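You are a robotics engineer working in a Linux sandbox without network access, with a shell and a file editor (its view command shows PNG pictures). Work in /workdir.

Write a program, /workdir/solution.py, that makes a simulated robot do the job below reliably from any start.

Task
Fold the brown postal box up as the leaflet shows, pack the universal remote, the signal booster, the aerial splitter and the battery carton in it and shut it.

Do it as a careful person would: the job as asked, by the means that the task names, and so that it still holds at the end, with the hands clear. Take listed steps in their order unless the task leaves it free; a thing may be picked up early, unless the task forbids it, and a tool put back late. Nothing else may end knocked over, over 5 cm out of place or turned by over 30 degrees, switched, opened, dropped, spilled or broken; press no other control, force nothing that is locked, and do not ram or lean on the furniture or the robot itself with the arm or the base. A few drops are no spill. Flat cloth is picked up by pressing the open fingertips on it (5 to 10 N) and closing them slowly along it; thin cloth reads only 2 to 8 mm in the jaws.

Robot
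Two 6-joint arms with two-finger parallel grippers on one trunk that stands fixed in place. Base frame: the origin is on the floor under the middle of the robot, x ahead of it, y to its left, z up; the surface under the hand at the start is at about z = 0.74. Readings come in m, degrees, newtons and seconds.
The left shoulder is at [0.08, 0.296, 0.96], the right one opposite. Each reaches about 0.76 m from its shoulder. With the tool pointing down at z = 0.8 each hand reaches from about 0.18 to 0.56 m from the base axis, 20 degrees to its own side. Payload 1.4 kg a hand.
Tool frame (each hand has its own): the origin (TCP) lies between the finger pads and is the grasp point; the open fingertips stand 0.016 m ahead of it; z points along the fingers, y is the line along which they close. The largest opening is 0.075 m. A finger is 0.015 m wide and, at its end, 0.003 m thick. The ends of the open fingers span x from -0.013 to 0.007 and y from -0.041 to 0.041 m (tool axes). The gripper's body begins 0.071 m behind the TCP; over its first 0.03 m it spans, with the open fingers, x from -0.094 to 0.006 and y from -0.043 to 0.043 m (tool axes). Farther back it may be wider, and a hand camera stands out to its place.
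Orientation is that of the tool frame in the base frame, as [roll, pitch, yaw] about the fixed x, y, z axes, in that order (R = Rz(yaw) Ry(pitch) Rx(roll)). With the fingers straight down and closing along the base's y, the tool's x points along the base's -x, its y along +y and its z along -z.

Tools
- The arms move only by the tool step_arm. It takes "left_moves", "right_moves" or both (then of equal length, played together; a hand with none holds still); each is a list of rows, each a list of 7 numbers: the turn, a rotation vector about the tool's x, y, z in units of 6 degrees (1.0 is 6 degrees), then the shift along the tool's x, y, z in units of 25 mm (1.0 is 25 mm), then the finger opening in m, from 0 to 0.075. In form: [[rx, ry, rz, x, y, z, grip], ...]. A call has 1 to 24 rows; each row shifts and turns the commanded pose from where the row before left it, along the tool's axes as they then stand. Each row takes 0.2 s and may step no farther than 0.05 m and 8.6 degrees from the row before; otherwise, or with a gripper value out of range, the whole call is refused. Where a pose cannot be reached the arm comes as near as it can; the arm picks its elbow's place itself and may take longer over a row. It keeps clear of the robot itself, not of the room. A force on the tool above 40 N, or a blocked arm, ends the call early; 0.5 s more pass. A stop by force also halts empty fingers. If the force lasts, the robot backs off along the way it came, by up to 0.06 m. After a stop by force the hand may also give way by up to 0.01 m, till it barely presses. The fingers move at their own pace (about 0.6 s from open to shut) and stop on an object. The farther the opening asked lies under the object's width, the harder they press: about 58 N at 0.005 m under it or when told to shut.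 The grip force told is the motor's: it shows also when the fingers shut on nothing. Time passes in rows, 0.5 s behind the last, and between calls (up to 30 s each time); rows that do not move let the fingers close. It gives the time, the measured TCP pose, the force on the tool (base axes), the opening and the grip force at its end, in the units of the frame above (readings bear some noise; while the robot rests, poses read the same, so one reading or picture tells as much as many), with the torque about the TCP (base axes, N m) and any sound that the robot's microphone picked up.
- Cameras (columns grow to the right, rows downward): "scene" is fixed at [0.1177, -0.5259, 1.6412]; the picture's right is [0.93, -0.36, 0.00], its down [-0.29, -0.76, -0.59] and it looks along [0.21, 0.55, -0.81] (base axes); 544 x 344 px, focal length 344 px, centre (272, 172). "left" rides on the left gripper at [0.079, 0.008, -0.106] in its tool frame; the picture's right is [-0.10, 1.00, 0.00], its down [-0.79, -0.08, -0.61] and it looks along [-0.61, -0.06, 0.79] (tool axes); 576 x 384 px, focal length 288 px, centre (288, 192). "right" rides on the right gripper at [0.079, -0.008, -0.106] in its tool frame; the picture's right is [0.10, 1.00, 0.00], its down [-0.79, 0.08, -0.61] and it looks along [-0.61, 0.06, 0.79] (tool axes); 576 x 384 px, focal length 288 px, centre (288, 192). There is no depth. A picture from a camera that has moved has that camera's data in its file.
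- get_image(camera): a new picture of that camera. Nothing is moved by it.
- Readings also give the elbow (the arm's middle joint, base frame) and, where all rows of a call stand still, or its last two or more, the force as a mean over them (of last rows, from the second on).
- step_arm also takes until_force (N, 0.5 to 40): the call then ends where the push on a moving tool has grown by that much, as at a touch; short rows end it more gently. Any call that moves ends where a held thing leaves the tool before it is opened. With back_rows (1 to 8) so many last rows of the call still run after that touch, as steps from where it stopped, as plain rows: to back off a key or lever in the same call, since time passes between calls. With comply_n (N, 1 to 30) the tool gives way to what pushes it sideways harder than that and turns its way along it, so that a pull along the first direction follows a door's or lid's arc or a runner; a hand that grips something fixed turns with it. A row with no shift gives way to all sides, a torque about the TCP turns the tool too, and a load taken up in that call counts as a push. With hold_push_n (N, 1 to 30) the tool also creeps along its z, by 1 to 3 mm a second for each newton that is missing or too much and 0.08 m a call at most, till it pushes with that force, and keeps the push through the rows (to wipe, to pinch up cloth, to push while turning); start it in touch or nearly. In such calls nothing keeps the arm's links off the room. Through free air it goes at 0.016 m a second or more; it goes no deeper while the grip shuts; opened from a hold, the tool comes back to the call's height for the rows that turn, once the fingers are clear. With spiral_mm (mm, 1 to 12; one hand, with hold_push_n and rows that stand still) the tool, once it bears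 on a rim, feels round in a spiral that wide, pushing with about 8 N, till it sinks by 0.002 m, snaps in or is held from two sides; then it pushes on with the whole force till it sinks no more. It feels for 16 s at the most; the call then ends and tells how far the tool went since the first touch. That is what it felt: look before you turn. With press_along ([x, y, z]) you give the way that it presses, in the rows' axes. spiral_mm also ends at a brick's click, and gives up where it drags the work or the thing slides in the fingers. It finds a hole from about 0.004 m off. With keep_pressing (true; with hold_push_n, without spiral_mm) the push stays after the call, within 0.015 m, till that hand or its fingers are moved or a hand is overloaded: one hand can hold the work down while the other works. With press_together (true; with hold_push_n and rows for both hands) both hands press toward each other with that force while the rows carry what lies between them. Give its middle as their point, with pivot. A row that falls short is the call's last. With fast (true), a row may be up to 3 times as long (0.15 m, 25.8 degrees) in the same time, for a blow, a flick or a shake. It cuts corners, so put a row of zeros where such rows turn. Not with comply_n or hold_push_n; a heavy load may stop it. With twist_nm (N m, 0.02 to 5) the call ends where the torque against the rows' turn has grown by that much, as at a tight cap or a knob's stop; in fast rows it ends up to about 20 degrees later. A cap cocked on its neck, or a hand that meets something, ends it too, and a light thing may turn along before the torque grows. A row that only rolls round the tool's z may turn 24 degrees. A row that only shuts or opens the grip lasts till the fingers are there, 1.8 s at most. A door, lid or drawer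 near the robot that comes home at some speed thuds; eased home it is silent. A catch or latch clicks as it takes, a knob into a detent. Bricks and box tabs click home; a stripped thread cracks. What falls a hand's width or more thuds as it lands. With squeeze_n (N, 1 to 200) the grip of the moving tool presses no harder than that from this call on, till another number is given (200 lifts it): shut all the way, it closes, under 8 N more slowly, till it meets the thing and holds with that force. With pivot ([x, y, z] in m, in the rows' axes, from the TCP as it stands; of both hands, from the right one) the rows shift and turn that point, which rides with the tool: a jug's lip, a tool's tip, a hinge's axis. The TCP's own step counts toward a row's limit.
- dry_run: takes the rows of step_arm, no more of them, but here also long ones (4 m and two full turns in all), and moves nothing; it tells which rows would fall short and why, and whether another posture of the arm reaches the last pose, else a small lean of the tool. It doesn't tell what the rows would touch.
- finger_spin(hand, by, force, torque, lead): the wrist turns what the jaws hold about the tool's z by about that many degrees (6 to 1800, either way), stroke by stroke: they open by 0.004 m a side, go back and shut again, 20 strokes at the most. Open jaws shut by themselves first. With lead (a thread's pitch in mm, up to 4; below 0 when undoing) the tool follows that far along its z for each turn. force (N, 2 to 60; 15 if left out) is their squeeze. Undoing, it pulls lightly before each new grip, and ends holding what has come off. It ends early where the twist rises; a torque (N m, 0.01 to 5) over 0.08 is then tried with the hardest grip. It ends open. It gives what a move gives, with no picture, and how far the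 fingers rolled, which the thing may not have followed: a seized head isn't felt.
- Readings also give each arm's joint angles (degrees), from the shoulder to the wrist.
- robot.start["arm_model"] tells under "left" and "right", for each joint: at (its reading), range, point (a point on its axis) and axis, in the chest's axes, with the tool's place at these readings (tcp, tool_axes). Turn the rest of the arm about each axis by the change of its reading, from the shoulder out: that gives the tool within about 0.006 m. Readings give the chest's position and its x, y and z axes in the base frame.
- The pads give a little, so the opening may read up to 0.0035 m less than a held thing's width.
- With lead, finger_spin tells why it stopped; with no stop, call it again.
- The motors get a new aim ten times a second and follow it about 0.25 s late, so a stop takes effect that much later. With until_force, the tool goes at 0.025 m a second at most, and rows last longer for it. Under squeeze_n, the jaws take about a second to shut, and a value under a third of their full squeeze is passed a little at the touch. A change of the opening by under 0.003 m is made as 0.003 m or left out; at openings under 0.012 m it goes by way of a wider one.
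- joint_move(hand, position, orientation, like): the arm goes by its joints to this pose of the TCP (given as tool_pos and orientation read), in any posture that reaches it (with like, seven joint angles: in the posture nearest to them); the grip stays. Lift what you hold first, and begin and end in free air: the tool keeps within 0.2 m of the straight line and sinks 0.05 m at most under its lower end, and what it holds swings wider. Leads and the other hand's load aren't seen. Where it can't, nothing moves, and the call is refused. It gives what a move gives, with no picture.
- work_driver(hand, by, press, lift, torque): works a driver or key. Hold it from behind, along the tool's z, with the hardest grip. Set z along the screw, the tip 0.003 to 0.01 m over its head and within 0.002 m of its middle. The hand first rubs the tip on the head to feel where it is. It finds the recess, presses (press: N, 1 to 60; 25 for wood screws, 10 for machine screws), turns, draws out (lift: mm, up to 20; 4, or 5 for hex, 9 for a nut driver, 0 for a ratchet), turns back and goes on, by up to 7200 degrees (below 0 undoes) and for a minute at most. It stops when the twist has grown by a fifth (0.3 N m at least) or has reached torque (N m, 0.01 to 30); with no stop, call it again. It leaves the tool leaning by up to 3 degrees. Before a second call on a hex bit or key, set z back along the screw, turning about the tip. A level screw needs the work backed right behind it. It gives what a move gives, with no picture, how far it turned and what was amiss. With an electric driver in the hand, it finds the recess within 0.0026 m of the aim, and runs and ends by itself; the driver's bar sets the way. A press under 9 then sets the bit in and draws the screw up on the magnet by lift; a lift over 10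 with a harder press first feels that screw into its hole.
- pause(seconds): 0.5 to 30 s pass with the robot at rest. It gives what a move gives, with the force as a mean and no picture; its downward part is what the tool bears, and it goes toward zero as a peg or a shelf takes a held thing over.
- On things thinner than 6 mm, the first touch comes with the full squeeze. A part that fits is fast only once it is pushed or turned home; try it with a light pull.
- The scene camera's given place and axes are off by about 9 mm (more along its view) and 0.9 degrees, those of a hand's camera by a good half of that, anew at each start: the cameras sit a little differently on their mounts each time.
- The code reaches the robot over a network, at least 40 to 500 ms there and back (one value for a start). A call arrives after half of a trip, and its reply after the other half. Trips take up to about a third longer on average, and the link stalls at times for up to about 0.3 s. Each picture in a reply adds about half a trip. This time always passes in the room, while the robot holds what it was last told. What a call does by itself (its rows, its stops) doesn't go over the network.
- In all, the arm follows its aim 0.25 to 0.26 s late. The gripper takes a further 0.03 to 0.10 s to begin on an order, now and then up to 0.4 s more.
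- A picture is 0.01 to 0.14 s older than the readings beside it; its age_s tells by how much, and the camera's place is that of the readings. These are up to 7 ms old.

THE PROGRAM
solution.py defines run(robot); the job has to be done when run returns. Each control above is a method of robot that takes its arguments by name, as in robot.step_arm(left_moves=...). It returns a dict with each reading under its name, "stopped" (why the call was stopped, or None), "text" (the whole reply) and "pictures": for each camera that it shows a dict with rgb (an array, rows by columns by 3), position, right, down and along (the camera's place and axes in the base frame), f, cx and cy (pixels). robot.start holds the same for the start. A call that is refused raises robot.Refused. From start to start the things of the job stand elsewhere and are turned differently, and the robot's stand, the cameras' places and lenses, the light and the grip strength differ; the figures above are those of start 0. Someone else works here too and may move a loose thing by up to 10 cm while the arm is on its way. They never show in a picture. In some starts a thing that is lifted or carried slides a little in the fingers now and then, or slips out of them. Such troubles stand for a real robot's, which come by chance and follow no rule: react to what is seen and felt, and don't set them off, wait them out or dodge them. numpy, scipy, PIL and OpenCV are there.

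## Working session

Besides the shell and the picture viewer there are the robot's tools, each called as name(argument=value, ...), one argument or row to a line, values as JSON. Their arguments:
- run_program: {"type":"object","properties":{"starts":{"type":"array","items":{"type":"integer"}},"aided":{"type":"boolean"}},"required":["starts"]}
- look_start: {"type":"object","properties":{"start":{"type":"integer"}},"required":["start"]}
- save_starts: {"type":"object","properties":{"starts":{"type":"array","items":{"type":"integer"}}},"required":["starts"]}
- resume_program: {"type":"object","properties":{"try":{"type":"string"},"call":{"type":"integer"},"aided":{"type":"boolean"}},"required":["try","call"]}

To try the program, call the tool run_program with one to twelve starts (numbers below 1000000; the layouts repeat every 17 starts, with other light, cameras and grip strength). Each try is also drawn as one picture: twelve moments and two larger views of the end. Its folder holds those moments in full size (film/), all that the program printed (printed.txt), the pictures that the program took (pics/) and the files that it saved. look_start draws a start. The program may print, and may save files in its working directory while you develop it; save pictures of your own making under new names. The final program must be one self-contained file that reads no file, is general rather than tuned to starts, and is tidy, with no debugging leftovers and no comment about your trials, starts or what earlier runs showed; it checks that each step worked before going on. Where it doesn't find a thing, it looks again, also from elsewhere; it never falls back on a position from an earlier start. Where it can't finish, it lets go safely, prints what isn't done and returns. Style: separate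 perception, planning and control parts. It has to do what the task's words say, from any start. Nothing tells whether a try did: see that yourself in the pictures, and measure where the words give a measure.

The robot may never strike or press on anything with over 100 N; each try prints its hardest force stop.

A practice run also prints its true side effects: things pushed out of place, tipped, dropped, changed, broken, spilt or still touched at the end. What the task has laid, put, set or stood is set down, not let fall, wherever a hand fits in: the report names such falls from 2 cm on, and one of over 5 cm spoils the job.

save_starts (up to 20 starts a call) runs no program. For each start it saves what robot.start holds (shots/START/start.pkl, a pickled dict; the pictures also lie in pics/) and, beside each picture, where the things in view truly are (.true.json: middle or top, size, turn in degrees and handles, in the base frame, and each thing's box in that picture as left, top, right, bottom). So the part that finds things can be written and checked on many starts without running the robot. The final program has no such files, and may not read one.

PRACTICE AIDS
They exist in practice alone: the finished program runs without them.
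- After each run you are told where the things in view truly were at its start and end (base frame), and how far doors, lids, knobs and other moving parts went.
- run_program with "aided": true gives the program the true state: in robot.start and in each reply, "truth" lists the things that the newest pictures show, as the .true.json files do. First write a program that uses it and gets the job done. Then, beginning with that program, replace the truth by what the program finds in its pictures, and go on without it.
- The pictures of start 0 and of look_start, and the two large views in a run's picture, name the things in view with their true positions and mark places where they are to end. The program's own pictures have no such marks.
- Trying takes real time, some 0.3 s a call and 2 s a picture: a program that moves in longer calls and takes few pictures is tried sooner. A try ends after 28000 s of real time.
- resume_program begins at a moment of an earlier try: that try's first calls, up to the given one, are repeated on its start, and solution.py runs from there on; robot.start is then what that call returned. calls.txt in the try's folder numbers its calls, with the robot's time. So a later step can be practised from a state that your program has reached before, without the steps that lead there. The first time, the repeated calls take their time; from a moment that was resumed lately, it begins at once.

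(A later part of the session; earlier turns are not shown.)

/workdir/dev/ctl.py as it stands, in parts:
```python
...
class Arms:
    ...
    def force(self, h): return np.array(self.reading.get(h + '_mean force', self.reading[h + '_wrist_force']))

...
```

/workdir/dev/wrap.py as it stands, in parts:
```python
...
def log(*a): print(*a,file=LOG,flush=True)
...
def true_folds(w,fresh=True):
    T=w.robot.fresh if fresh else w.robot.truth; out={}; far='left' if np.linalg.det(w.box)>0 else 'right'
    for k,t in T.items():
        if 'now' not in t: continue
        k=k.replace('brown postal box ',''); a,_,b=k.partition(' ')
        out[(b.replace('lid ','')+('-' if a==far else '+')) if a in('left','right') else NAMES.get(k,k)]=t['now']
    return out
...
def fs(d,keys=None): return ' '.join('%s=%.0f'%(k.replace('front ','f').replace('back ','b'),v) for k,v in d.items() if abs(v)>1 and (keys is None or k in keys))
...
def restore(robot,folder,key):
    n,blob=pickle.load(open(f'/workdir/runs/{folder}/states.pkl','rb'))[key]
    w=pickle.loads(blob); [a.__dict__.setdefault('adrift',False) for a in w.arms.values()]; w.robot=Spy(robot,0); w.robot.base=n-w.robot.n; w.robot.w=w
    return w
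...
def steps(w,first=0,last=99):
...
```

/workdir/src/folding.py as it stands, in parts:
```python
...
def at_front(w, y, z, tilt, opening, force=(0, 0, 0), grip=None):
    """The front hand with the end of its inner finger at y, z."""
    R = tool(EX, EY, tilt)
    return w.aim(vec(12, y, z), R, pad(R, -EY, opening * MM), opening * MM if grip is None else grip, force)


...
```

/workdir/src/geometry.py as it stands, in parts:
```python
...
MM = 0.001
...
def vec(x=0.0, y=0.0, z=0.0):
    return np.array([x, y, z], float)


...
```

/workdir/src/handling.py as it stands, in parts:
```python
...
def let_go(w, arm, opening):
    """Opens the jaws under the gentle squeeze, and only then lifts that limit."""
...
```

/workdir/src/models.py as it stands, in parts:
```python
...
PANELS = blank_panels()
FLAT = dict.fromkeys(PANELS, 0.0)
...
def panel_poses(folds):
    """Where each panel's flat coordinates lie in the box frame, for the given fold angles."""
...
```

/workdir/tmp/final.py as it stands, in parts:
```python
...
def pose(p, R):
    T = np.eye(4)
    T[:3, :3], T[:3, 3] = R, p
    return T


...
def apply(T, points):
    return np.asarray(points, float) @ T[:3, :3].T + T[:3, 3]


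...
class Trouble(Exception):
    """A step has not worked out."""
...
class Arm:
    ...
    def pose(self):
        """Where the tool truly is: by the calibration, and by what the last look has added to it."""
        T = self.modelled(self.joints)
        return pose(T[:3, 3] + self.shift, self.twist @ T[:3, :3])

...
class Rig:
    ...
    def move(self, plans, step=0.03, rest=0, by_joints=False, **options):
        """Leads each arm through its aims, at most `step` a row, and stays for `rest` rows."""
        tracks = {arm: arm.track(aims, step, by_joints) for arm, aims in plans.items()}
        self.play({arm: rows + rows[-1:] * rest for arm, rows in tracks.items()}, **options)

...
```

```bash
cd /workdir && W=190 tmp/lg 070_start59 226 330 ">>" | sed 's/fold_front\///; s/roll_front\///' | grep -v let_go | cut -c1-150
```

```text
 [227] t365 roll_front 8 l p[384.3 212.7 114.2] F[1 0 -1] o0.0 >> inner=14 rim=10 fear+=81 front=36 fear-=89 
 [229] t366 crease_rim 3 l p[380.2 201.4 113.9] F[5 0 -0] o49.6 >> inner=14 rim=10 front=36 fear+=81 fear-=89 
 [232] t369 crease_rim 8 l p[380.3 165.7 54.2] F[-2 0 1] o15.7 >> inner=14 rim=10 front=40 fear+=81 fear-=89 
 [234] t371 crease_rim 4 l p[380.1 167 52.8] F[-4 1 2] o2.2 G51 >> inner=8 rim=6 front=45 fear+=81 fear-=89 
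 [236] t374 crease_rim 12 l p[379.2 156.1 59.4] F[-3 1 4] o2.5 G51 >> inner=17 rim=51 front=45 fear+=81 fear-=89 
 [238] t377 crease_rim 8 l p[379.1 167 52.2] F[4 -0 -1] o40.6 >> inner=14 rim=24 front=36 fear+=81 fear-=89 
 [240] t378 crease_rim 3 l p[387.2 181.1 122.8] F[1 -1 -2] o40.6 >> inner=14 rim=24 front=36 fear+=81 fear-=89 
 [242] t380 scoop_front 8 l p[382.9 228.9 71.7] F[-0 0 2] o0.0 >> inner=14 rim=24 front=36 fear+=81 fear-=89 
 [245] t384 scoop_front 14 l p[379.7 146.8 73.1] F[0 1 2] o56.0 >> rim=37 inner=20 front=72 fear+=86 fear-=89 
 [247] t387 roll_front 10 l p[378.8 114.2 60.4] F[1 1 2] o42.6 >> rim=54 inner=30 front=91 fear+=98 fear-=104 
 [249] t388 tuck_front 5 l p[377.5 111.8 51.3] F[-2 2 7] o39.5 >> rim=49 inner=65 front=91 fear+=95 fear-=99 
 [251] t391 tuck_front 8 l p[377.5 113 27] F[-2 2 0] o27.4 G6 >> inner=110 front=89 rim=45 fear+=90 fear-=90 
 [253] t393 tuck_front 5 l p[378.9 117.2 25.7] F[5 -3 0] o22.4 G3 >> inner=117 front=90 rim=45 fear+=90 fear-=90 
 [255] t395 lock_front 8 l p[378.9 122.8 25.8] F[4 -2 0] o8.4 G50 >> front=91 inner=122 rim=57 fear+=90 fear-=90 
 [261] t399 lock_front 2 l p[379.1 120.4 31.1] F[3 -2 -5] o17.1 G3 >> inner=119 front=90 rim=49 fear+=90 fear-=90 
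 [263] t402 lock_front 8 l p[379.2 123.9 31.6] F[3 -1 -8] o8.4 G31 >> inner=121 front=91 rim=58 fear+=90 fear-=90 
 [265] t405 lock_front 11 l p[376.4 124.7 26.9] F[3 -1 27] o8.4 G30 >> inner=120 front=90 rim=60 fear+=90 fear-=90 
 [267] t406 lock_front 2 l p[378.5 122.3 29.9] F[3 -1 5] o8.4 G31 >> inner=120 front=90 rim=60 fear+=90 fear-=90 
 [273] t412 lock_front 6 l p[378.5 122.3 28.6] F[-1 1 1] o8.4 G51 >> front=91 inner=122 rim=57 fear+=90 fear-=90 
 [279] t416 lock_front 2 l p[378.6 120.9 31] F[3 -1 -4] o15.7 G3 >> inner=118 front=90 rim=52 fear+=90 fear-=90 
 [281] t419 lock_front 8 l p[378.8 123 32.1] F[2 -0 0] o8.7 G24 >> inner=121 front=91 rim=58 fear+=90 fear-=90 
 [283] t422 lock_front 12 l p[375.9 125.5 26] F[1 0 29] o8.7 G25 >> inner=119 front=90 rim=60 fear+=90 fear-=90 
 [285] t423 lock_front 2 l p[378.9 122.7 30.5] F[2 -0 7] o8.7 G25 >> inner=119 front=90 rim=60 fear+=90 fear-=90 
 [291] t428 lock_front 6 l p[379 122.8 29.2] F[-0 -0 4] o8.4 G45 >> inner=122 front=91 rim=58 fear+=90 fear-=90 
 [297] t432 lock_front 2 l p[379.8 120.7 30.7] F[3 -2 -5] o17.4 >> inner=116 front=90 rim=52 fear+=90 fear-=90 
 [299] t434 lock_front 8 l p[379 122.8 31.3] F[0 1 -6] o8.7 G21 >> inner=121 front=90 rim=59 fear+=90 fear-=90 
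 [301] t438 lock_front 13 l p[376.3 125.3 24.2] F[1 -1 28] o8.7 G22 >> front=90 inner=119 rim=60 fear+=90 fear-=90 
 [303] t439 lock_front 2 l p[378.8 122.2 28.5] F[6 0 4] o8.7 G22 >> front=90 inner=119 rim=61 fear+=90 fear-=90 
 [309] t444 lock_front 7 l p[379 122.7 86.4] F[-1 1 -1] o23.0 >> inner=72 rim=34 front=52 fear+=86 fear-=89 
 [311] t446 lock_front 8 l p[377.6 119.2 83.5] F[3 -0 -1] o0.0 >> inner=72 rim=34 front=52 fear+=86 fear-=89 
 [313] t449 lock_front 13 l p[377.5 117.3 65.2] F[-0 -1 25] o0.0 >> inner=87 rim=36 front=51 fear+=91 fear-=96 
 [315] t451 lock_front 3 l p[379 116.4 86.8] F[2 -1 -3] o0.0 >> inner=72 rim=34 front=51 fear+=86 fear-=89 
 [317] t452 lock_front/rise 1 l p[380.8 113.9 108] F[1 1 -2] o0.0 >> inner=72 rim=34 front=51 fear+=86 fear-=89 
```

```bash
cd /workdir && cat > solution.py <<'EOF'
import sys; sys.path.insert(0,'/workdir/dev')
from wrap import *
import folding
def lock_front(w,arm):
    def around(z, opening, push=0.0, grip=None):
        return at_front(w, wall + opening / 2, z, 0, opening, (0, 0, -push), grip)
    def tr(tag):
        q=w.robot.r.get_image(camera='scene'); w.robot.fresh={t['name']:t for t in q['truth']}
        log('##',tag,'o%.1f'%(arm.opening*1000),arm.force.round(),fs(true_folds(w),['front','rim','inner']),'clicks',w.clicks)
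    wall=-78.3
    w.move({arm: around(11, 9.8, grip=0)}, step=0.003, rest=5); tr('clamp')
    wall = apply(inv(w.box), apply(arm.pose(), TIP))[1] / MM
    for mode,val in (('pos',0.0088),('pos',0.008),('sq',6),('sq',9),('pos',0.0072),('pos',0.008)):
        let_go(w, arm, 0.017)
        w.move({arm: around(22, 17)}, rest=1)
        g=val if mode=='pos' else 0
        w.move({arm: around(22, 9.8, grip=g)}, rest=8, squeeze_n=val if mode=='sq' else 200); tr(f'{mode}{val} closed')
        w.move({arm: around(8, 9.8, 14, grip=g)}, step=0.003, rest=2); tr('stroked')
        w.move({arm: around(9, 9.8, grip=g)}, rest=1)
        if w.clicks>=2: break
    raise Trouble('end')
folding.lock_front=lock_front
def run(robot):
    job.ATTEMPTS=1
    steps(restore(robot,'069_start59',8),8,8)
EOF
```

```text
(no output)
```

resume_program(
  try="069_start59",
  call=206,
  aided=true,
)

```text
start 59: the program ran to its end; ended at 467 s after 92 calls; force stops 0; side effects: wj box front is still touched; wj box inner is still touched; picture: runs/071_start59/film.png
truly, at the start (base frame, m): brown postal box middle [0.484, -0.038, 0.741], turned 166.0 degrees; universal remote middle [0.585, 0.243, 0.749], turned -122.0 degrees; brown postal box inside top [0.484, -0.04, 0.743], turned 166.0 degrees; signal booster middle [0.361, -0.453, 0.751], turned -3.0 degrees; aerial splitter middle [0.636, -0.262, 0.748], turned -102.0 degrees; battery carton middle [0.351, 0.227, 0.748], turned 82.0 degrees; brown postal box right lid wing middle [0.32, -0.213, 0.741], turned to 0.0 degrees (shut 90.0, open 0.0); brown postal box right back ear middle [0.336, -0.109, 0.741], turned to 0.0 degrees (shut 90.0, open 0.0); brown postal box lid middle [0.433, -0.239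, 0.741], turned to 0.0 degrees (shut 90.0, open 0.0); brown postal box back wall middle [0.458, -0.141, 0.741], turned to -0.0 degrees (shut 90.0, open 0.0); brown postal box lid flap middle [0.409, -0.332, 0.741], turned to 0.0 degrees (shut 90.0, open 0.0); brown postal box right side middle [0.362, -0.007, 0.741], turned to 0.0 degrees (shut 90.0, open 0.0); brown postal box left lid wing middle [0.545, -0.271, 0.741], turned to 0.0 degrees (shut 90.0, open 0.0); brown postal box left back ear middle [0.58, -0.172, 0.741], turned to 0.0 degrees (shut 90.0, open 0.0); brown postal box left side middle [0.607, -0.069, 0.741], turned to 0.0 degrees (shut 90.0, open 0.0); brown postal box right front ear middle [0.389, 0.097, 0.741], turned to -0.0 degrees (shut 90.0, open 0.0)
truly, at the end (base frame, m): brown postal box middle [0.29, 0.297, 0.864], turned -179.0 degrees; universal remote middle [0.585, 0.243, 0.749], turned -122.0 degrees; signal booster middle [0.361, -0.453, 0.751], turned -3.0 degrees; aerial splitter middle [0.636, -0.262, 0.748], turned -102.0 degrees; brown postal box wall top middle [0.288, 0.35, 0.945], turned to 43.5 degrees (shut 90.0, open 0.0); brown postal box inner wall middle [0.289, 0.341, 0.923], turned to 99.7 degrees (shut 90.0, open 0.0); brown postal box right front ear middle [0.215, 0.356, 0.919], turned to 89.3 degrees (shut 90.0, open 0.0); brown postal box left front ear middle [0.361, 0.36, 0.92], turned to 89.3 degrees (shut 90.0, open 0.0); brown postal box left side middle [0.392, 0.289, 0.887], turned to 88.0 degrees (shut 90.0, open 0.0); brown postal box right back ear middle [0.217, 0.213, 0.854], turned to 88.4 degrees (shut 90.0, open 0.0); brown postal box left back ear middle [0.367, 0.215, 0.854], turned to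 86.5 degrees (shut 90.0, open 0.0); brown postal box back wall middle [0.292, 0.2, 0.821], turned to 1.5 degrees (shut 90.0, open 0.0); brown postal box lid middle [0.295, 0.106, 0.784], turned to 1.7 degrees (shut 90.0, open 0.0); brown postal box right lid wing middle [0.179, 0.1, 0.782], turned to 0.1 degrees (shut 90.0, open 0.0); brown postal box left lid wing middle [0.411, 0.106, 0.783], turned to 0.1 degrees (shut 90.0, open 0.0); brown postal box lid flap middle [0.297, 0.016, 0.749], turned to 0.2 degrees (shut 90.0, open 0.0)
truly, parts that move: brown postal box right lid wing turns from 90 (shut) to 0 (open) degrees: 0 at the start, 0 to 0.1 on the way, 0.1 at the end; brown postal box right back ear turns from 90 (shut) to 0 (open) degrees: 0 at the start, 0 to 88.9 on the way, 88.4 at the end; brown postal box lid turns from 90 (shut) to 0 (open) degrees: 0 at the start, 0 to 1.7 on the way, 1.7 at the end; brown postal box back wall turns from 90 (shut) to 0 (open) degrees: -0 at the start, -0 to 1.6 on the way, 1.5 at the end; brown postal box lid flap turns from 90 (shut) to 0 (open) degrees: 0 at the start, 0 to 0.2 on the way, 0.2 at the end; brown postal box right side turns from 90 (shut) to 0 (open) degrees: 0 at the start, 0 to 88.9 on the way, 88.4 at the end; brown postal box left lid wing turns from 90 (shut) to 0 (open) degrees: 0 at the start, 0 to 0.1 on the way, 0.1 at the end; brown postal box left back ear turns from 90 (shut) to 0 (open) degrees: 0 at the start, 0 to 87 on the way, 86.5 at the end
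FAILED 8 ['[289] folding and locking the front wall: end']
```

```bash
cd /workdir && grep -B1 "^##" runs/071_start59/log.txt | grep -v "^--" | sed -E 's/.*(G[0-9]+).*/\1/; s/^  \[.*/-/' | paste - -
```

```text
G30	## clamp o8.7 [ 4. -2.  0.] front=91 inner=121 rim=58 clicks 0
G6	## pos0.0088 closed o9.8 [ 5. -2. -5.] inner=121 front=90 rim=57 clicks 0
G5	## stroked o9.2 [-1.  0.  8.] front=90 inner=120 rim=60 clicks 0
G22	## pos0.008 closed o8.7 [ 4. -2. -0.] inner=121 front=91 rim=58 clicks 0
G22	## stroked o8.7 [ 1.  0. 27.] inner=119 front=90 rim=60 clicks 0
G4	## sq6 closed o11.5 [ 2. -1. -0.] inner=121 front=90 rim=54 clicks 0
G19	## stroked o8.7 [-2.  1. 12.] front=90 inner=120 rim=59 clicks 0
G8	## sq9 closed o9.2 [-2.  1. -1.] inner=120 front=90 rim=58 clicks 0
G7	## stroked o9.0 [-0.  0. 11.] front=90 inner=119 rim=60 clicks 0
G28	## pos0.0072 closed o8.4 [ 2. -1. -7.] inner=121 front=91 rim=58 clicks 0
G28	## stroked o8.4 [-1.  1. 29.] inner=120 front=90 rim=60 clicks 0
G7	## pos0.008 closed o9.5 [ 4. -2. -0.] inner=120 front=90 rim=58 clicks 0
G6	## stroked o9.2 [-0.  0. 10.] front=90 inner=119 rim=60 clicks 0
```

```bash
cd /workdir && sed -n '/^CARD/,/^PANELS/p' src/models.py | cut -c1-150; sed -n '/^def panel_poses/,/^class Thing/p' src/models.py | head -30; python - <<'EOF'
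import sys; sys.path.insert(0,'/workdir/src')
from job import *
np.set_printoptions(precision=2,suppress=True)
o=PANELS['inner'][3]; yt=o[:,1].min(); print(o/MM)
for f,r,i in ((90,45,117),(90,52,118),(91,57,122),(90,60,120),(90,60,119),(90,70,108),(90,70,110),(90,77,102),(89.4,90,88)):
    T=panel_poses({**FLAT,'front':f,'rim':r,'inner':i})['inner']
    print(f,r,i,'tab',apply(T,vec(0,yt,0))[1:]/MM,apply(T,vec(0,yt,.003))[1:]/MM,'apex',apply(T,vec(0,PANELS['inner'][1][1],0))[1:]/MM)
EOF
```

```text
CARD = 3.0


def blank_panels():
    """name: (parent, a point of its crease, the crease's axis, outline) on the flat blank, in m."""
    def both(half):
        return half + [(-x, y) for x, y in reversed(half)]

    panels = {
        'floor': (None, (0, 0), EX, both([(103, -81.7), (103, 81.6)])),
        'front': ('floor', (0, -81.7), -EX, both([(103, -130.7), (103, -81.7)])),
        'rim': ('front', (0, -130.7), -EX, both([(99, -137.5), (99, -130.7)])),
        'inner': ('rim', (0, -137.5), -EX,
                  both([(39, -185.3), (41, -188.3), (71, -188.3), (73, -185.3), (96.1, -185.3), (98.9, -137.5)])),
        'back': ('floor', (0, 81.6), EX, both([(103, 81.6), (103, 130.6)])),
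        'lid': ('back', (0, 130.6), EX, both([(96.8, 130.6), (96.8, 283.5)])),
        'flap': ('lid', (0, 283.5), EX, both([(92.7, 283.5), (80.8, 325)])),
    }
    for s, tag in ((1, '+'), (-1, '-')):
        for name, parent, (x, y), axis, outline in (
                ('side', 'floor', (101.5, 0), -s * EY, [(101.5, -78.3), (150.8, -78.3), (150.8, 78.3), (101.5, 78.3)]),
                ('front ear', 'side' + tag, (0, -78.3), -EX,
                 [(104, -139), (138.6, -139), (148.8, -118.7), (148.8, -78.3), (104, -78.3)]),
                ('back ear', 'side' + tag, (0, 78.3), EX,
                 [(104, 78.3), (149, 78.3), (149, 114.6), (138.9, 134.8), (104, 134.7)]),
                ('wing', 'lid', (96.8, 0), -s * EY,
                 [(96.8, 136), (112.6, 142.6), (125.5, 157.7), (138.4, 181.7), (138.4, 261.5), (96.8, 278.2)])):
            panels[name + tag] = (parent, (s * x, y), axis, [(s * u, v) for u, v in outline][::s])
    return {name: (parent, vec(*crease, CARD / 2) * MM, axis, np.array(outline) * MM)
            for name, (parent, crease, axis, outline) in panels.items()}


PANELS = blank_panels()
def panel_poses(folds):
    """Where each panel's flat coordinates lie in the box frame, for the given fold angles."""
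    poses = {}
    for name, (parent, crease, axis, _) in PANELS.items():
        R = rot(axis, folds[name])
        poses[name] = poses[parent] @ pose(crease - R @ crease, R) if parent else np.eye(4)
    return poses


def box_frame(x, y, lid_heading):
    """The box frame for the middle of the floor and the direction in which the lid lies."""
    toward_lid = rot(EZ, lid_heading)[:, 0]
    across = np.cross(toward_lid, EZ)
    return pose([x, y, TABLE], np.c_[across if across[0] < 0 else -across, toward_lid, EZ])


def block(x, y, low, high):
    return np.array([(i * x / 2, j * y / 2, z) for i in (-1, 1) for j in (-1, 1) for z in (low, high)]) * MM


def lying(x, y, yaw, level=TABLE):
    return pose([x, y, level], rot(EZ, yaw))


class Thing:
[[  39.  -185.3]
 [  41.  -188.3]
 [  71.  -188.3]
 [  73.  -185.3]
 [  96.1 -185.3]
 [  98.9 -137.5]
 [ -98.9 -137.5]
 [ -96.1 -185.3]
 [ -73.  -185.3]
 [ -71.  -188.3]
 [ -41.  -188.3]
 [ -39.  -185.3]]
90 45 117 tab [-59.77   7.46] [-62.62   6.53] apex [-75.47  55.77]
90 52 118 tab [-66.04   4.92] [-69.    4.4] apex [-74.86  54.95]
91 57 122 tab [-73.58   3.3 ] [-76.58   3.3 ] apex [-73.58  54.1 ]
90 60 120 tab [-74.31   3.1 ] [-77.31   3.1 ] apex [-74.31  53.9 ]
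90 60 119 tab [-73.42   3.13] [-76.42   3.08] apex [-74.31  53.93]
90 70 108 tab [-72.04   2.11] [-75.04   2.  ] apex [-73.81  52.88]
90 70 110 tab [-73.81   2.03] [-76.81   2.03] apex [-73.81  52.83]
90 77 102 tab [-72.69   1.26] [-75.69   1.21] apex [-73.57  52.06]
89.4 90 88 tab [-71.61  -0.11] [-74.61  -0.25] apex [-73.92  50.64]
```

```bash
cd /workdir
cat > solution.py <<'EOF'
import sys; sys.path.insert(0,'/workdir/dev')
from wrap import *
import folding
def lock_front(w,arm):
    def around(z, opening, push=0.0, grip=None):
        return at_front(w, wall + opening / 2, z, 0, opening, (0, 0, -push), grip)
    def tr(tag):
        q=w.robot.r.get_image(camera='scene'); w.robot.fresh={t['name']:t for t in q['truth']}; f=true_folds(w)
        log('##',tag,'o%.1f'%(arm.opening*1000),arm.force.round(),'z%.1f'%(apply(arm.pose(),TIP)[2]*1000-740),[f.get(k) for k in('front','rim','inner')],'clicks',w.clicks)
    wall=-78.3
    w.move({arm: around(11, 9.8, grip=0)}, step=0.003, rest=5); tr('clamp')
    wall = apply(inv(w.box), apply(arm.pose(), TIP))[1] / MM
    for val in (10.5,11.5,12.5,10.0):
        let_go(w, arm, 0.017)
        w.move({arm: around(34, 17)}, rest=1)
        w.move({arm: around(34, val)}, rest=5); tr(f'{val} closed')
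        for z in (27,20,14,9):
            w.move({arm: around(z, val, 4)}, step=0.003); tr('stroked')
    raise Trouble('end')
folding.lock_front=lock_front
job.free_hands=lambda w:None
def run(robot):
    job.ATTEMPTS=1
    steps(restore(robot,'069_start59',8),8,8)
EOF
```

```text
(no output)
```

resume_program(
  try="069_start59",
  call=206,
  aided=true,
)

```text
start 59: the program ran to its end; ended at 443 s after 91 calls; force stops 0; side effects: wj box is still touched; wj box front is still touched; wj box inner is still touched; picture: runs/072_start59/film.png
truly, at the start (base frame, m): brown postal box middle [0.484, -0.038, 0.741], turned 166.0 degrees; universal remote middle [0.585, 0.243, 0.749], turned -122.0 degrees; brown postal box inside top [0.484, -0.04, 0.743], turned 166.0 degrees; signal booster middle [0.361, -0.453, 0.751], turned -3.0 degrees; aerial splitter middle [0.636, -0.262, 0.748], turned -102.0 degrees; battery carton middle [0.351, 0.227, 0.748], turned 82.0 degrees; brown postal box right lid wing middle [0.32, -0.213, 0.741], turned to 0.0 degrees (shut 90.0, open 0.0); brown postal box right back ear middle [0.336, -0.109, 0.741], turned to 0.0 degrees (shut 90.0, open 0.0); brown postal box lid middle [0.433, -0.239, 0.741], turned to 0.0 degrees (shut 90.0, open 0.0); brown postal box back wall middle [0.458, -0.141, 0.741], turned to -0.0 degrees (shut 90.0, open 0.0); brown postal box lid flap middle [0.409, -0.332, 0.741], turned to 0.0 degrees (shut 90.0, open 0.0); brown postal box right side middle [0.362, -0.007, 0.741], turned to 0.0 degrees (shut 90.0, open 0.0); brown postal box left lid wing middle [0.545, -0.271, 0.741], turned to 0.0 degrees (shut 90.0, open 0.0); brown postal box left back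 ear middle [0.58, -0.172, 0.741], turned to 0.0 degrees (shut 90.0, open 0.0); brown postal box left side middle [0.607, -0.069, 0.741], turned to 0.0 degrees (shut 90.0, open 0.0); brown postal box right front ear middle [0.389, 0.097, 0.741], turned to -0.0 degrees (shut 90.0, open 0.0)
truly, at the end (base frame, m): brown postal box middle [0.391, 0.039, 0.741], turned 179.0 degrees; universal remote middle [0.585, 0.243, 0.749], turned -122.0 degrees; brown postal box inside top [0.391, 0.037, 0.743], turned 179.0 degrees; signal booster middle [0.361, -0.453, 0.751], turned -3.0 degrees; aerial splitter middle [0.636, -0.262, 0.748], turned -102.0 degrees; battery carton middle [0.291, 0.301, 0.748], turned -180.0 degrees; brown postal box front wall middle [0.392, 0.12, 0.766], turned to 90.5 degrees (shut 90.0, open 0.0); brown postal box inner wall middle [0.392, 0.114, 0.77], turned to 120.2 degrees (shut 90.0, open 0.0); brown postal box wall top middle [0.392, 0.117, 0.792], turned to 57.2 degrees (shut 90.0, open 0.0); brown postal box right front ear middle [0.319, 0.118, 0.767], turned to 90.0 degrees (shut 90.0, open 0.0); brown postal box right back ear middle [0.315, -0.039, 0.767], turned to 88.7 degrees (shut 90.0, open 0.0); brown postal box right side middle [0.289, 0.04, 0.766], turned to 88.3 degrees (shut 90.0, open 0.0); brown postal box back wall middle [0.39, -0.067, 0.742], turned to 0.0 degrees (shut 90.0, open 0.0); brown postal box left front ear middle [0.465, 0.117, 0.767], turned to 90.0 degrees (shut 90.0, open 0.0); brown postal box left back ear middle [0.465, -0.041, 0.767], turned to 86.8 degrees (shut 90.0, open 0.0); brown postal box left side middle [0.493, 0.038, 0.766], turned to 87.8 degrees (shut 90.0, open 0.0)
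truly, parts that move: brown postal box right lid wing turns from 90 (shut) to 0 (open) degrees: 0 at the start, 0 to 0.1 on the way, 0.1 at the end; brown postal box right back ear turns from 90 (shut) to 0 (open) degrees: 0 at the start, 0 to 88.9 on the way, 88.7 at the end; brown postal box lid turns from 90 (shut) to 0 (open) degrees: 0 at the start, 0 to 0 on the way, 0 at the end; brown postal box back wall turns from 90 (shut) to 0 (open) degrees: -0 at the start, -0 to -0 on the way, 0 at the end; brown postal box lid flap turns from 90 (shut) to 0 (open) degrees: 0 at the start, 0 to 0 on the way, 0 at the end; brown postal box right side turns from 90 (shut) to 0 (open) degrees: 0 at the start, 0 to 88.9 on the way, 88.3 at the end; brown postal box left lid wing turns from 90 (shut) to 0 (open) degrees: 0 at the start, 0 to 0 on the way, 0 at the end; brown postal box left back ear turns from 90 (shut) to 0 (open) degrees: 0 at the start, 0 to 87 on the way, 86.8 at the end
FAILED 8 ['[297] folding and locking the front wall: end']
```

```bash
cd /workdir && grep -B1 "^##" runs/072_start59/log.txt | grep -v "^--" | sed -E 's/.*(G[0-9]+).*/\1/; s/^  \[.*/-/' | paste - -
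```

```text
G35	## clamp o8.4 [ 4. -2.  0.] z9.6 [90.6, 58.0, 121.3] clicks 0
G5	## 10.5 closed o11.5 [ 4. -2. -3.] z31.9 [90.3, 52.2, 119.8] clicks 0
G4	## stroked o11.2 [-1.  0.  8.] z29.4 [90.4, 52.8, 120.3] clicks 0
G4	## stroked o11.2 [-0. -0.  8.] z23.1 [90.4, 54.4, 120.5] clicks 0
G3	## stroked o11.2 [ 1. -1.  6.] z16.8 [90.5, 55.7, 120.2] clicks 0
G4	## stroked o11.2 [-0. -0.  5.] z12.0 [90.5, 56.4, 120.3] clicks 0
G4	## 11.5 closed o12.3 [-4.  2.  0.] z32.4 [90.2, 49.1, 120.1] clicks 0
G3	## stroked o12.0 [-0. -0.  6.] z29.7 [90.3, 50.7, 120.2] clicks 0
G4	## stroked o12.0 [-1. -0.  7.] z22.8 [90.4, 52.7, 120.7] clicks 0
G3	## stroked o12.0 [ 0. -0.  5.] z16.4 [90.4, 54.1, 120.5] clicks 0
G3	## stroked o12.0 [1. 0. 6.] z11.4 [90.4, 55.1, 120.4] clicks 0
G6	## 12.5 closed o11.8 [-4.  2. -8.] z30.2 [90.4, 49.8, 121.7] clicks 0
G5	## stroked o11.2 [ 3. -1.  7.] z28.6 [90.4, 51.4, 121.2] clicks 0
G4	## stroked o11.2 [1. 1. 8.] z23.2 [90.4, 54.1, 120.7] clicks 0
G3	## stroked o11.2 [ 0. -1.  6.] z16.6 [90.5, 55.7, 120.4] clicks 0
G3	## stroked o11.2 [-2. -0.  6.] z11.8 [90.5, 56.3, 120.3] clicks 0
G6	## 10.0 closed o11.2 [ 0. -1. -1.] z31.4 [90.4, 51.3, 121.2] clicks 0
G5	## stroked o10.9 [ 2. -1.  7.] z29.7 [90.4, 52.3, 121.0] clicks 0
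G4	## stroked o10.9 [ 2. -1.  7.] z22.9 [90.5, 55.2, 120.7] clicks 0
G4	## stroked o10.6 [-3.  0.  7.] z17.0 [90.5, 56.4, 120.4] clicks 0
G4	## stroked o10.6 [-0. -0.  7.] z11.5 [90.5, 57.1, 120.2] clicks 0
```

```bash
cd /workdir && cat > solution.py <<'EOF'
import sys; sys.path.insert(0,'/workdir/dev')
from wrap import *
import folding
def lock_front(w,arm):
    def around(z, opening, push=0.0, grip=None, tilt=0, fy=0):
        extra=(54-z)*np.tan(np.radians(tilt))
        return at_front(w, wall + opening / 2 + extra, z, tilt, opening+extra, (0, fy, -push), grip)
    def tr(tag):
        q=w.robot.r.get_image(camera='scene'); w.robot.fresh={t['name']:t for t in q['truth']}; f=true_folds(w)
        log('##',tag,'o%.1f'%(arm.opening*1000),arm.force.round(),'z%.1f'%(apply(arm.pose(),TIP)[2]*1000-740),[f.get(k) for k in('front','rim','inner')],'clicks',w.clicks)
    wall=-78.3
    w.move({arm: around(11, 9.8, grip=0)}, step=0.003, rest=5); tr('clamp')
    wall = apply(inv(w.box), apply(arm.pose(), TIP))[1] / MM
    for z,tilt,fy in ((40,4,6),(40,8,8),(30,4,8),(44,12,8)):
        let_go(w, arm, 0.017)
        w.move({arm: around(z, 17)}, rest=1)
        w.move({arm: around(z, 9.4, 0, 0, tilt, fy)}, rest=7, squeeze_n=14); tr(f'{z} {tilt} {fy} closed')
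        for dz,push in ((1,8),(3,16),(6,22)):
            w.move({arm: around(z-dz, 9.4, push, 0, tilt, fy)}, step=0.003, rest=1); tr('stroked')
        w.move({arm: around(z-4, 9.4, 0, 0)}, rest=1)
        if w.clicks>=2: break
    raise Trouble('end')
folding.lock_front=lock_front
job.free_hands=lambda w:None
def run(robot):
    job.ATTEMPTS=1
    steps(restore(robot,'069_start59',8),8,8)
EOF
```

```text
(no output)
```

resume_program(
  try="069_start59",
  call=206,
  aided=true,
)

```text
start 59: the program ran to its end; ended at 444 s after 84 calls; force stops 0; side effects: wj box is still touched; wj box front is still touched; wj box inner is still touched; picture: runs/073_start59/film.png
truly, at the start (base frame, m): brown postal box middle [0.484, -0.038, 0.741], turned 166.0 degrees; universal remote middle [0.585, 0.243, 0.749], turned -122.0 degrees; brown postal box inside top [0.484, -0.04, 0.743], turned 166.0 degrees; signal booster middle [0.361, -0.453, 0.751], turned -3.0 degrees; aerial splitter middle [0.636, -0.262, 0.748], turned -102.0 degrees; battery carton middle [0.351, 0.227, 0.748], turned 82.0 degrees; brown postal box right lid wing middle [0.32, -0.213, 0.741], turned to 0.0 degrees (shut 90.0, open 0.0); brown postal box right back ear middle [0.336, -0.109, 0.741], turned to 0.0 degrees (shut 90.0, open 0.0); brown postal box lid middle [0.433, -0.239, 0.741], turned to 0.0 degrees (shut 90.0, open 0.0); brown postal box back wall middle [0.458, -0.141, 0.741], turned to -0.0 degrees (shut 90.0, open 0.0); brown postal box lid flap middle [0.409, -0.332, 0.741], turned to 0.0 degrees (shut 90.0, open 0.0); brown postal box right side middle [0.362, -0.007, 0.741], turned to 0.0 degrees (shut 90.0, open 0.0); brown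 postal box left lid wing middle [0.545, -0.271, 0.741], turned to 0.0 degrees (shut 90.0, open 0.0); brown postal box left back ear middle [0.58, -0.172, 0.741], turned to 0.0 degrees (shut 90.0, open 0.0); brown postal box left side middle [0.607, -0.069, 0.741], turned to 0.0 degrees (shut 90.0, open 0.0); brown postal box right front ear middle [0.389, 0.097, 0.741], turned to -0.0 degrees (shut 90.0, open 0.0)
truly, at the end (base frame, m): brown postal box middle [0.391, 0.039, 0.741], turned 179.0 degrees; universal remote middle [0.585, 0.243, 0.749], turned -122.0 degrees; brown postal box inside top [0.391, 0.038, 0.743], turned 179.0 degrees; signal booster middle [0.361, -0.453, 0.751], turned -3.0 degrees; aerial splitter middle [0.636, -0.262, 0.748], turned -102.0 degrees; battery carton middle [0.291, 0.301, 0.748], turned -180.0 degrees; brown postal box wall top middle [0.392, 0.118, 0.793], turned to 51.7 degrees (shut 90.0, open 0.0); brown postal box inner wall middle [0.392, 0.112, 0.771], turned to 121.3 degrees (shut 90.0, open 0.0); brown postal box front wall middle [0.392, 0.121, 0.766], turned to 90.4 degrees (shut 90.0, open 0.0); brown postal box right front ear middle [0.319, 0.118, 0.767], turned to 89.9 degrees (shut 90.0, open 0.0); brown postal box right back ear middle [0.316, -0.039, 0.767], turned to 88.7 degrees (shut 90.0, open 0.0); brown postal box right side middle [0.289, 0.04, 0.766], turned to 88.4 degrees (shut 90.0, open 0.0); brown postal box back wall middle [0.39, -0.067, 0.742], turned to 0.0 degrees (shut 90.0, open 0.0); brown postal box left front ear middle [0.465, 0.117, 0.767], turned to 89.9 degrees (shut 90.0, open 0.0); brown postal box left back ear middle [0.465, -0.041, 0.767], turned to 86.8 degrees (shut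 90.0, open 0.0); brown postal box left side middle [0.493, 0.038, 0.766], turned to 87.6 degrees (shut 90.0, open 0.0)
truly, parts that move: brown postal box right lid wing turns from 90 (shut) to 0 (open) degrees: 0 at the start, 0 to 0.1 on the way, 0.1 at the end; brown postal box right back ear turns from 90 (shut) to 0 (open) degrees: 0 at the start, 0 to 88.9 on the way, 88.7 at the end; brown postal box lid turns from 90 (shut) to 0 (open) degrees: 0 at the start, 0 to 0 on the way, 0 at the end; brown postal box back wall turns from 90 (shut) to 0 (open) degrees: -0 at the start, -0 to 0.8 on the way, 0 at the end; brown postal box lid flap turns from 90 (shut) to 0 (open) degrees: 0 at the start, 0 to 0 on the way, 0 at the end; brown postal box right side turns from 90 (shut) to 0 (open) degrees: 0 at the start, 0 to 88.9 on the way, 88.4 at the end; brown postal box left lid wing turns from 90 (shut) to 0 (open) degrees: 0 at the start, 0 to 0 on the way, 0 at the end; brown postal box left back ear turns from 90 (shut) to 0 (open) degrees: 0 at the start, 0 to 87 on the way, 86.8 at the end
FAILED 8 ['[290] folding and locking the front wall: end']
```

```bash
cd /workdir && grep -B1 "^##" runs/073_start59/log.txt | grep -v "^--" | sed -E 's/.*(G[0-9]+).*/\1/; s/^  \[.*/-/' | paste - -
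```

```text
G51	## clamp o8.4 [ 4. -2.  0.] z9.9 [90.6, 57.7, 121.7] clicks 0
G11	## 40 4 6 closed o10.9 [ 2.  2. -2.] z36.5 [90.5, 46.7, 122.5] clicks 0
G12	## stroked o10.9 [-5.  4. -0.] z35.4 [90.5, 47.0, 122.5] clicks 0
G10	## stroked o10.6 [ 4.  4. 14.] z33.8 [90.5, 49.7, 122.0] clicks 0
G8	## stroked o10.4 [ 0.  4. 13.] z28.3 [90.4, 54.3, 120.6] clicks 0
G15	## 40 8 8 closed o10.9 [ 1.  3. -7.] z37.4 [90.5, 46.2, 123.0] clicks 0
G16	## stroked o10.6 [4. 3. 7.] z36.0 [90.5, 46.2, 123.0] clicks 0
G14	## stroked o10.6 [-1.  6. 15.] z35.0 [90.5, 47.5, 122.6] clicks 0
G15	## stroked o10.6 [ 1.  6. 23.] z32.2 [90.5, 50.6, 121.3] clicks 0
G9	## 30 4 8 closed o11.2 [4. 4. 5.] z31.6 [90.5, 48.7, 122.0] clicks 0
G20	## stroked o10.4 [-2.  7. 11.] z29.9 [90.5, 50.8, 122.9] clicks 0
G18	## stroked o9.8 [ 3.  4. 23.] z28.2 [90.5, 55.2, 120.9] clicks 0
G18	## stroked o9.8 [ 2.  6. 26.] z22.9 [90.5, 57.9, 120.1] clicks 0
G14	## 44 12 8 closed o10.9 [ 4.  3. -4.] z40.1 [90.4, 43.7, 122.6] clicks 0
G14	## stroked o10.9 [0. 4. 5.] z38.8 [90.4, 43.6, 122.7] clicks 0
G13	## stroked o10.9 [-3.  6. 17.] z37.6 [90.5, 44.3, 122.7] clicks 0
G16	## stroked o11.2 [-0.  6. 25.] z35.4 [90.5, 48.2, 119.8] clicks 0
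```

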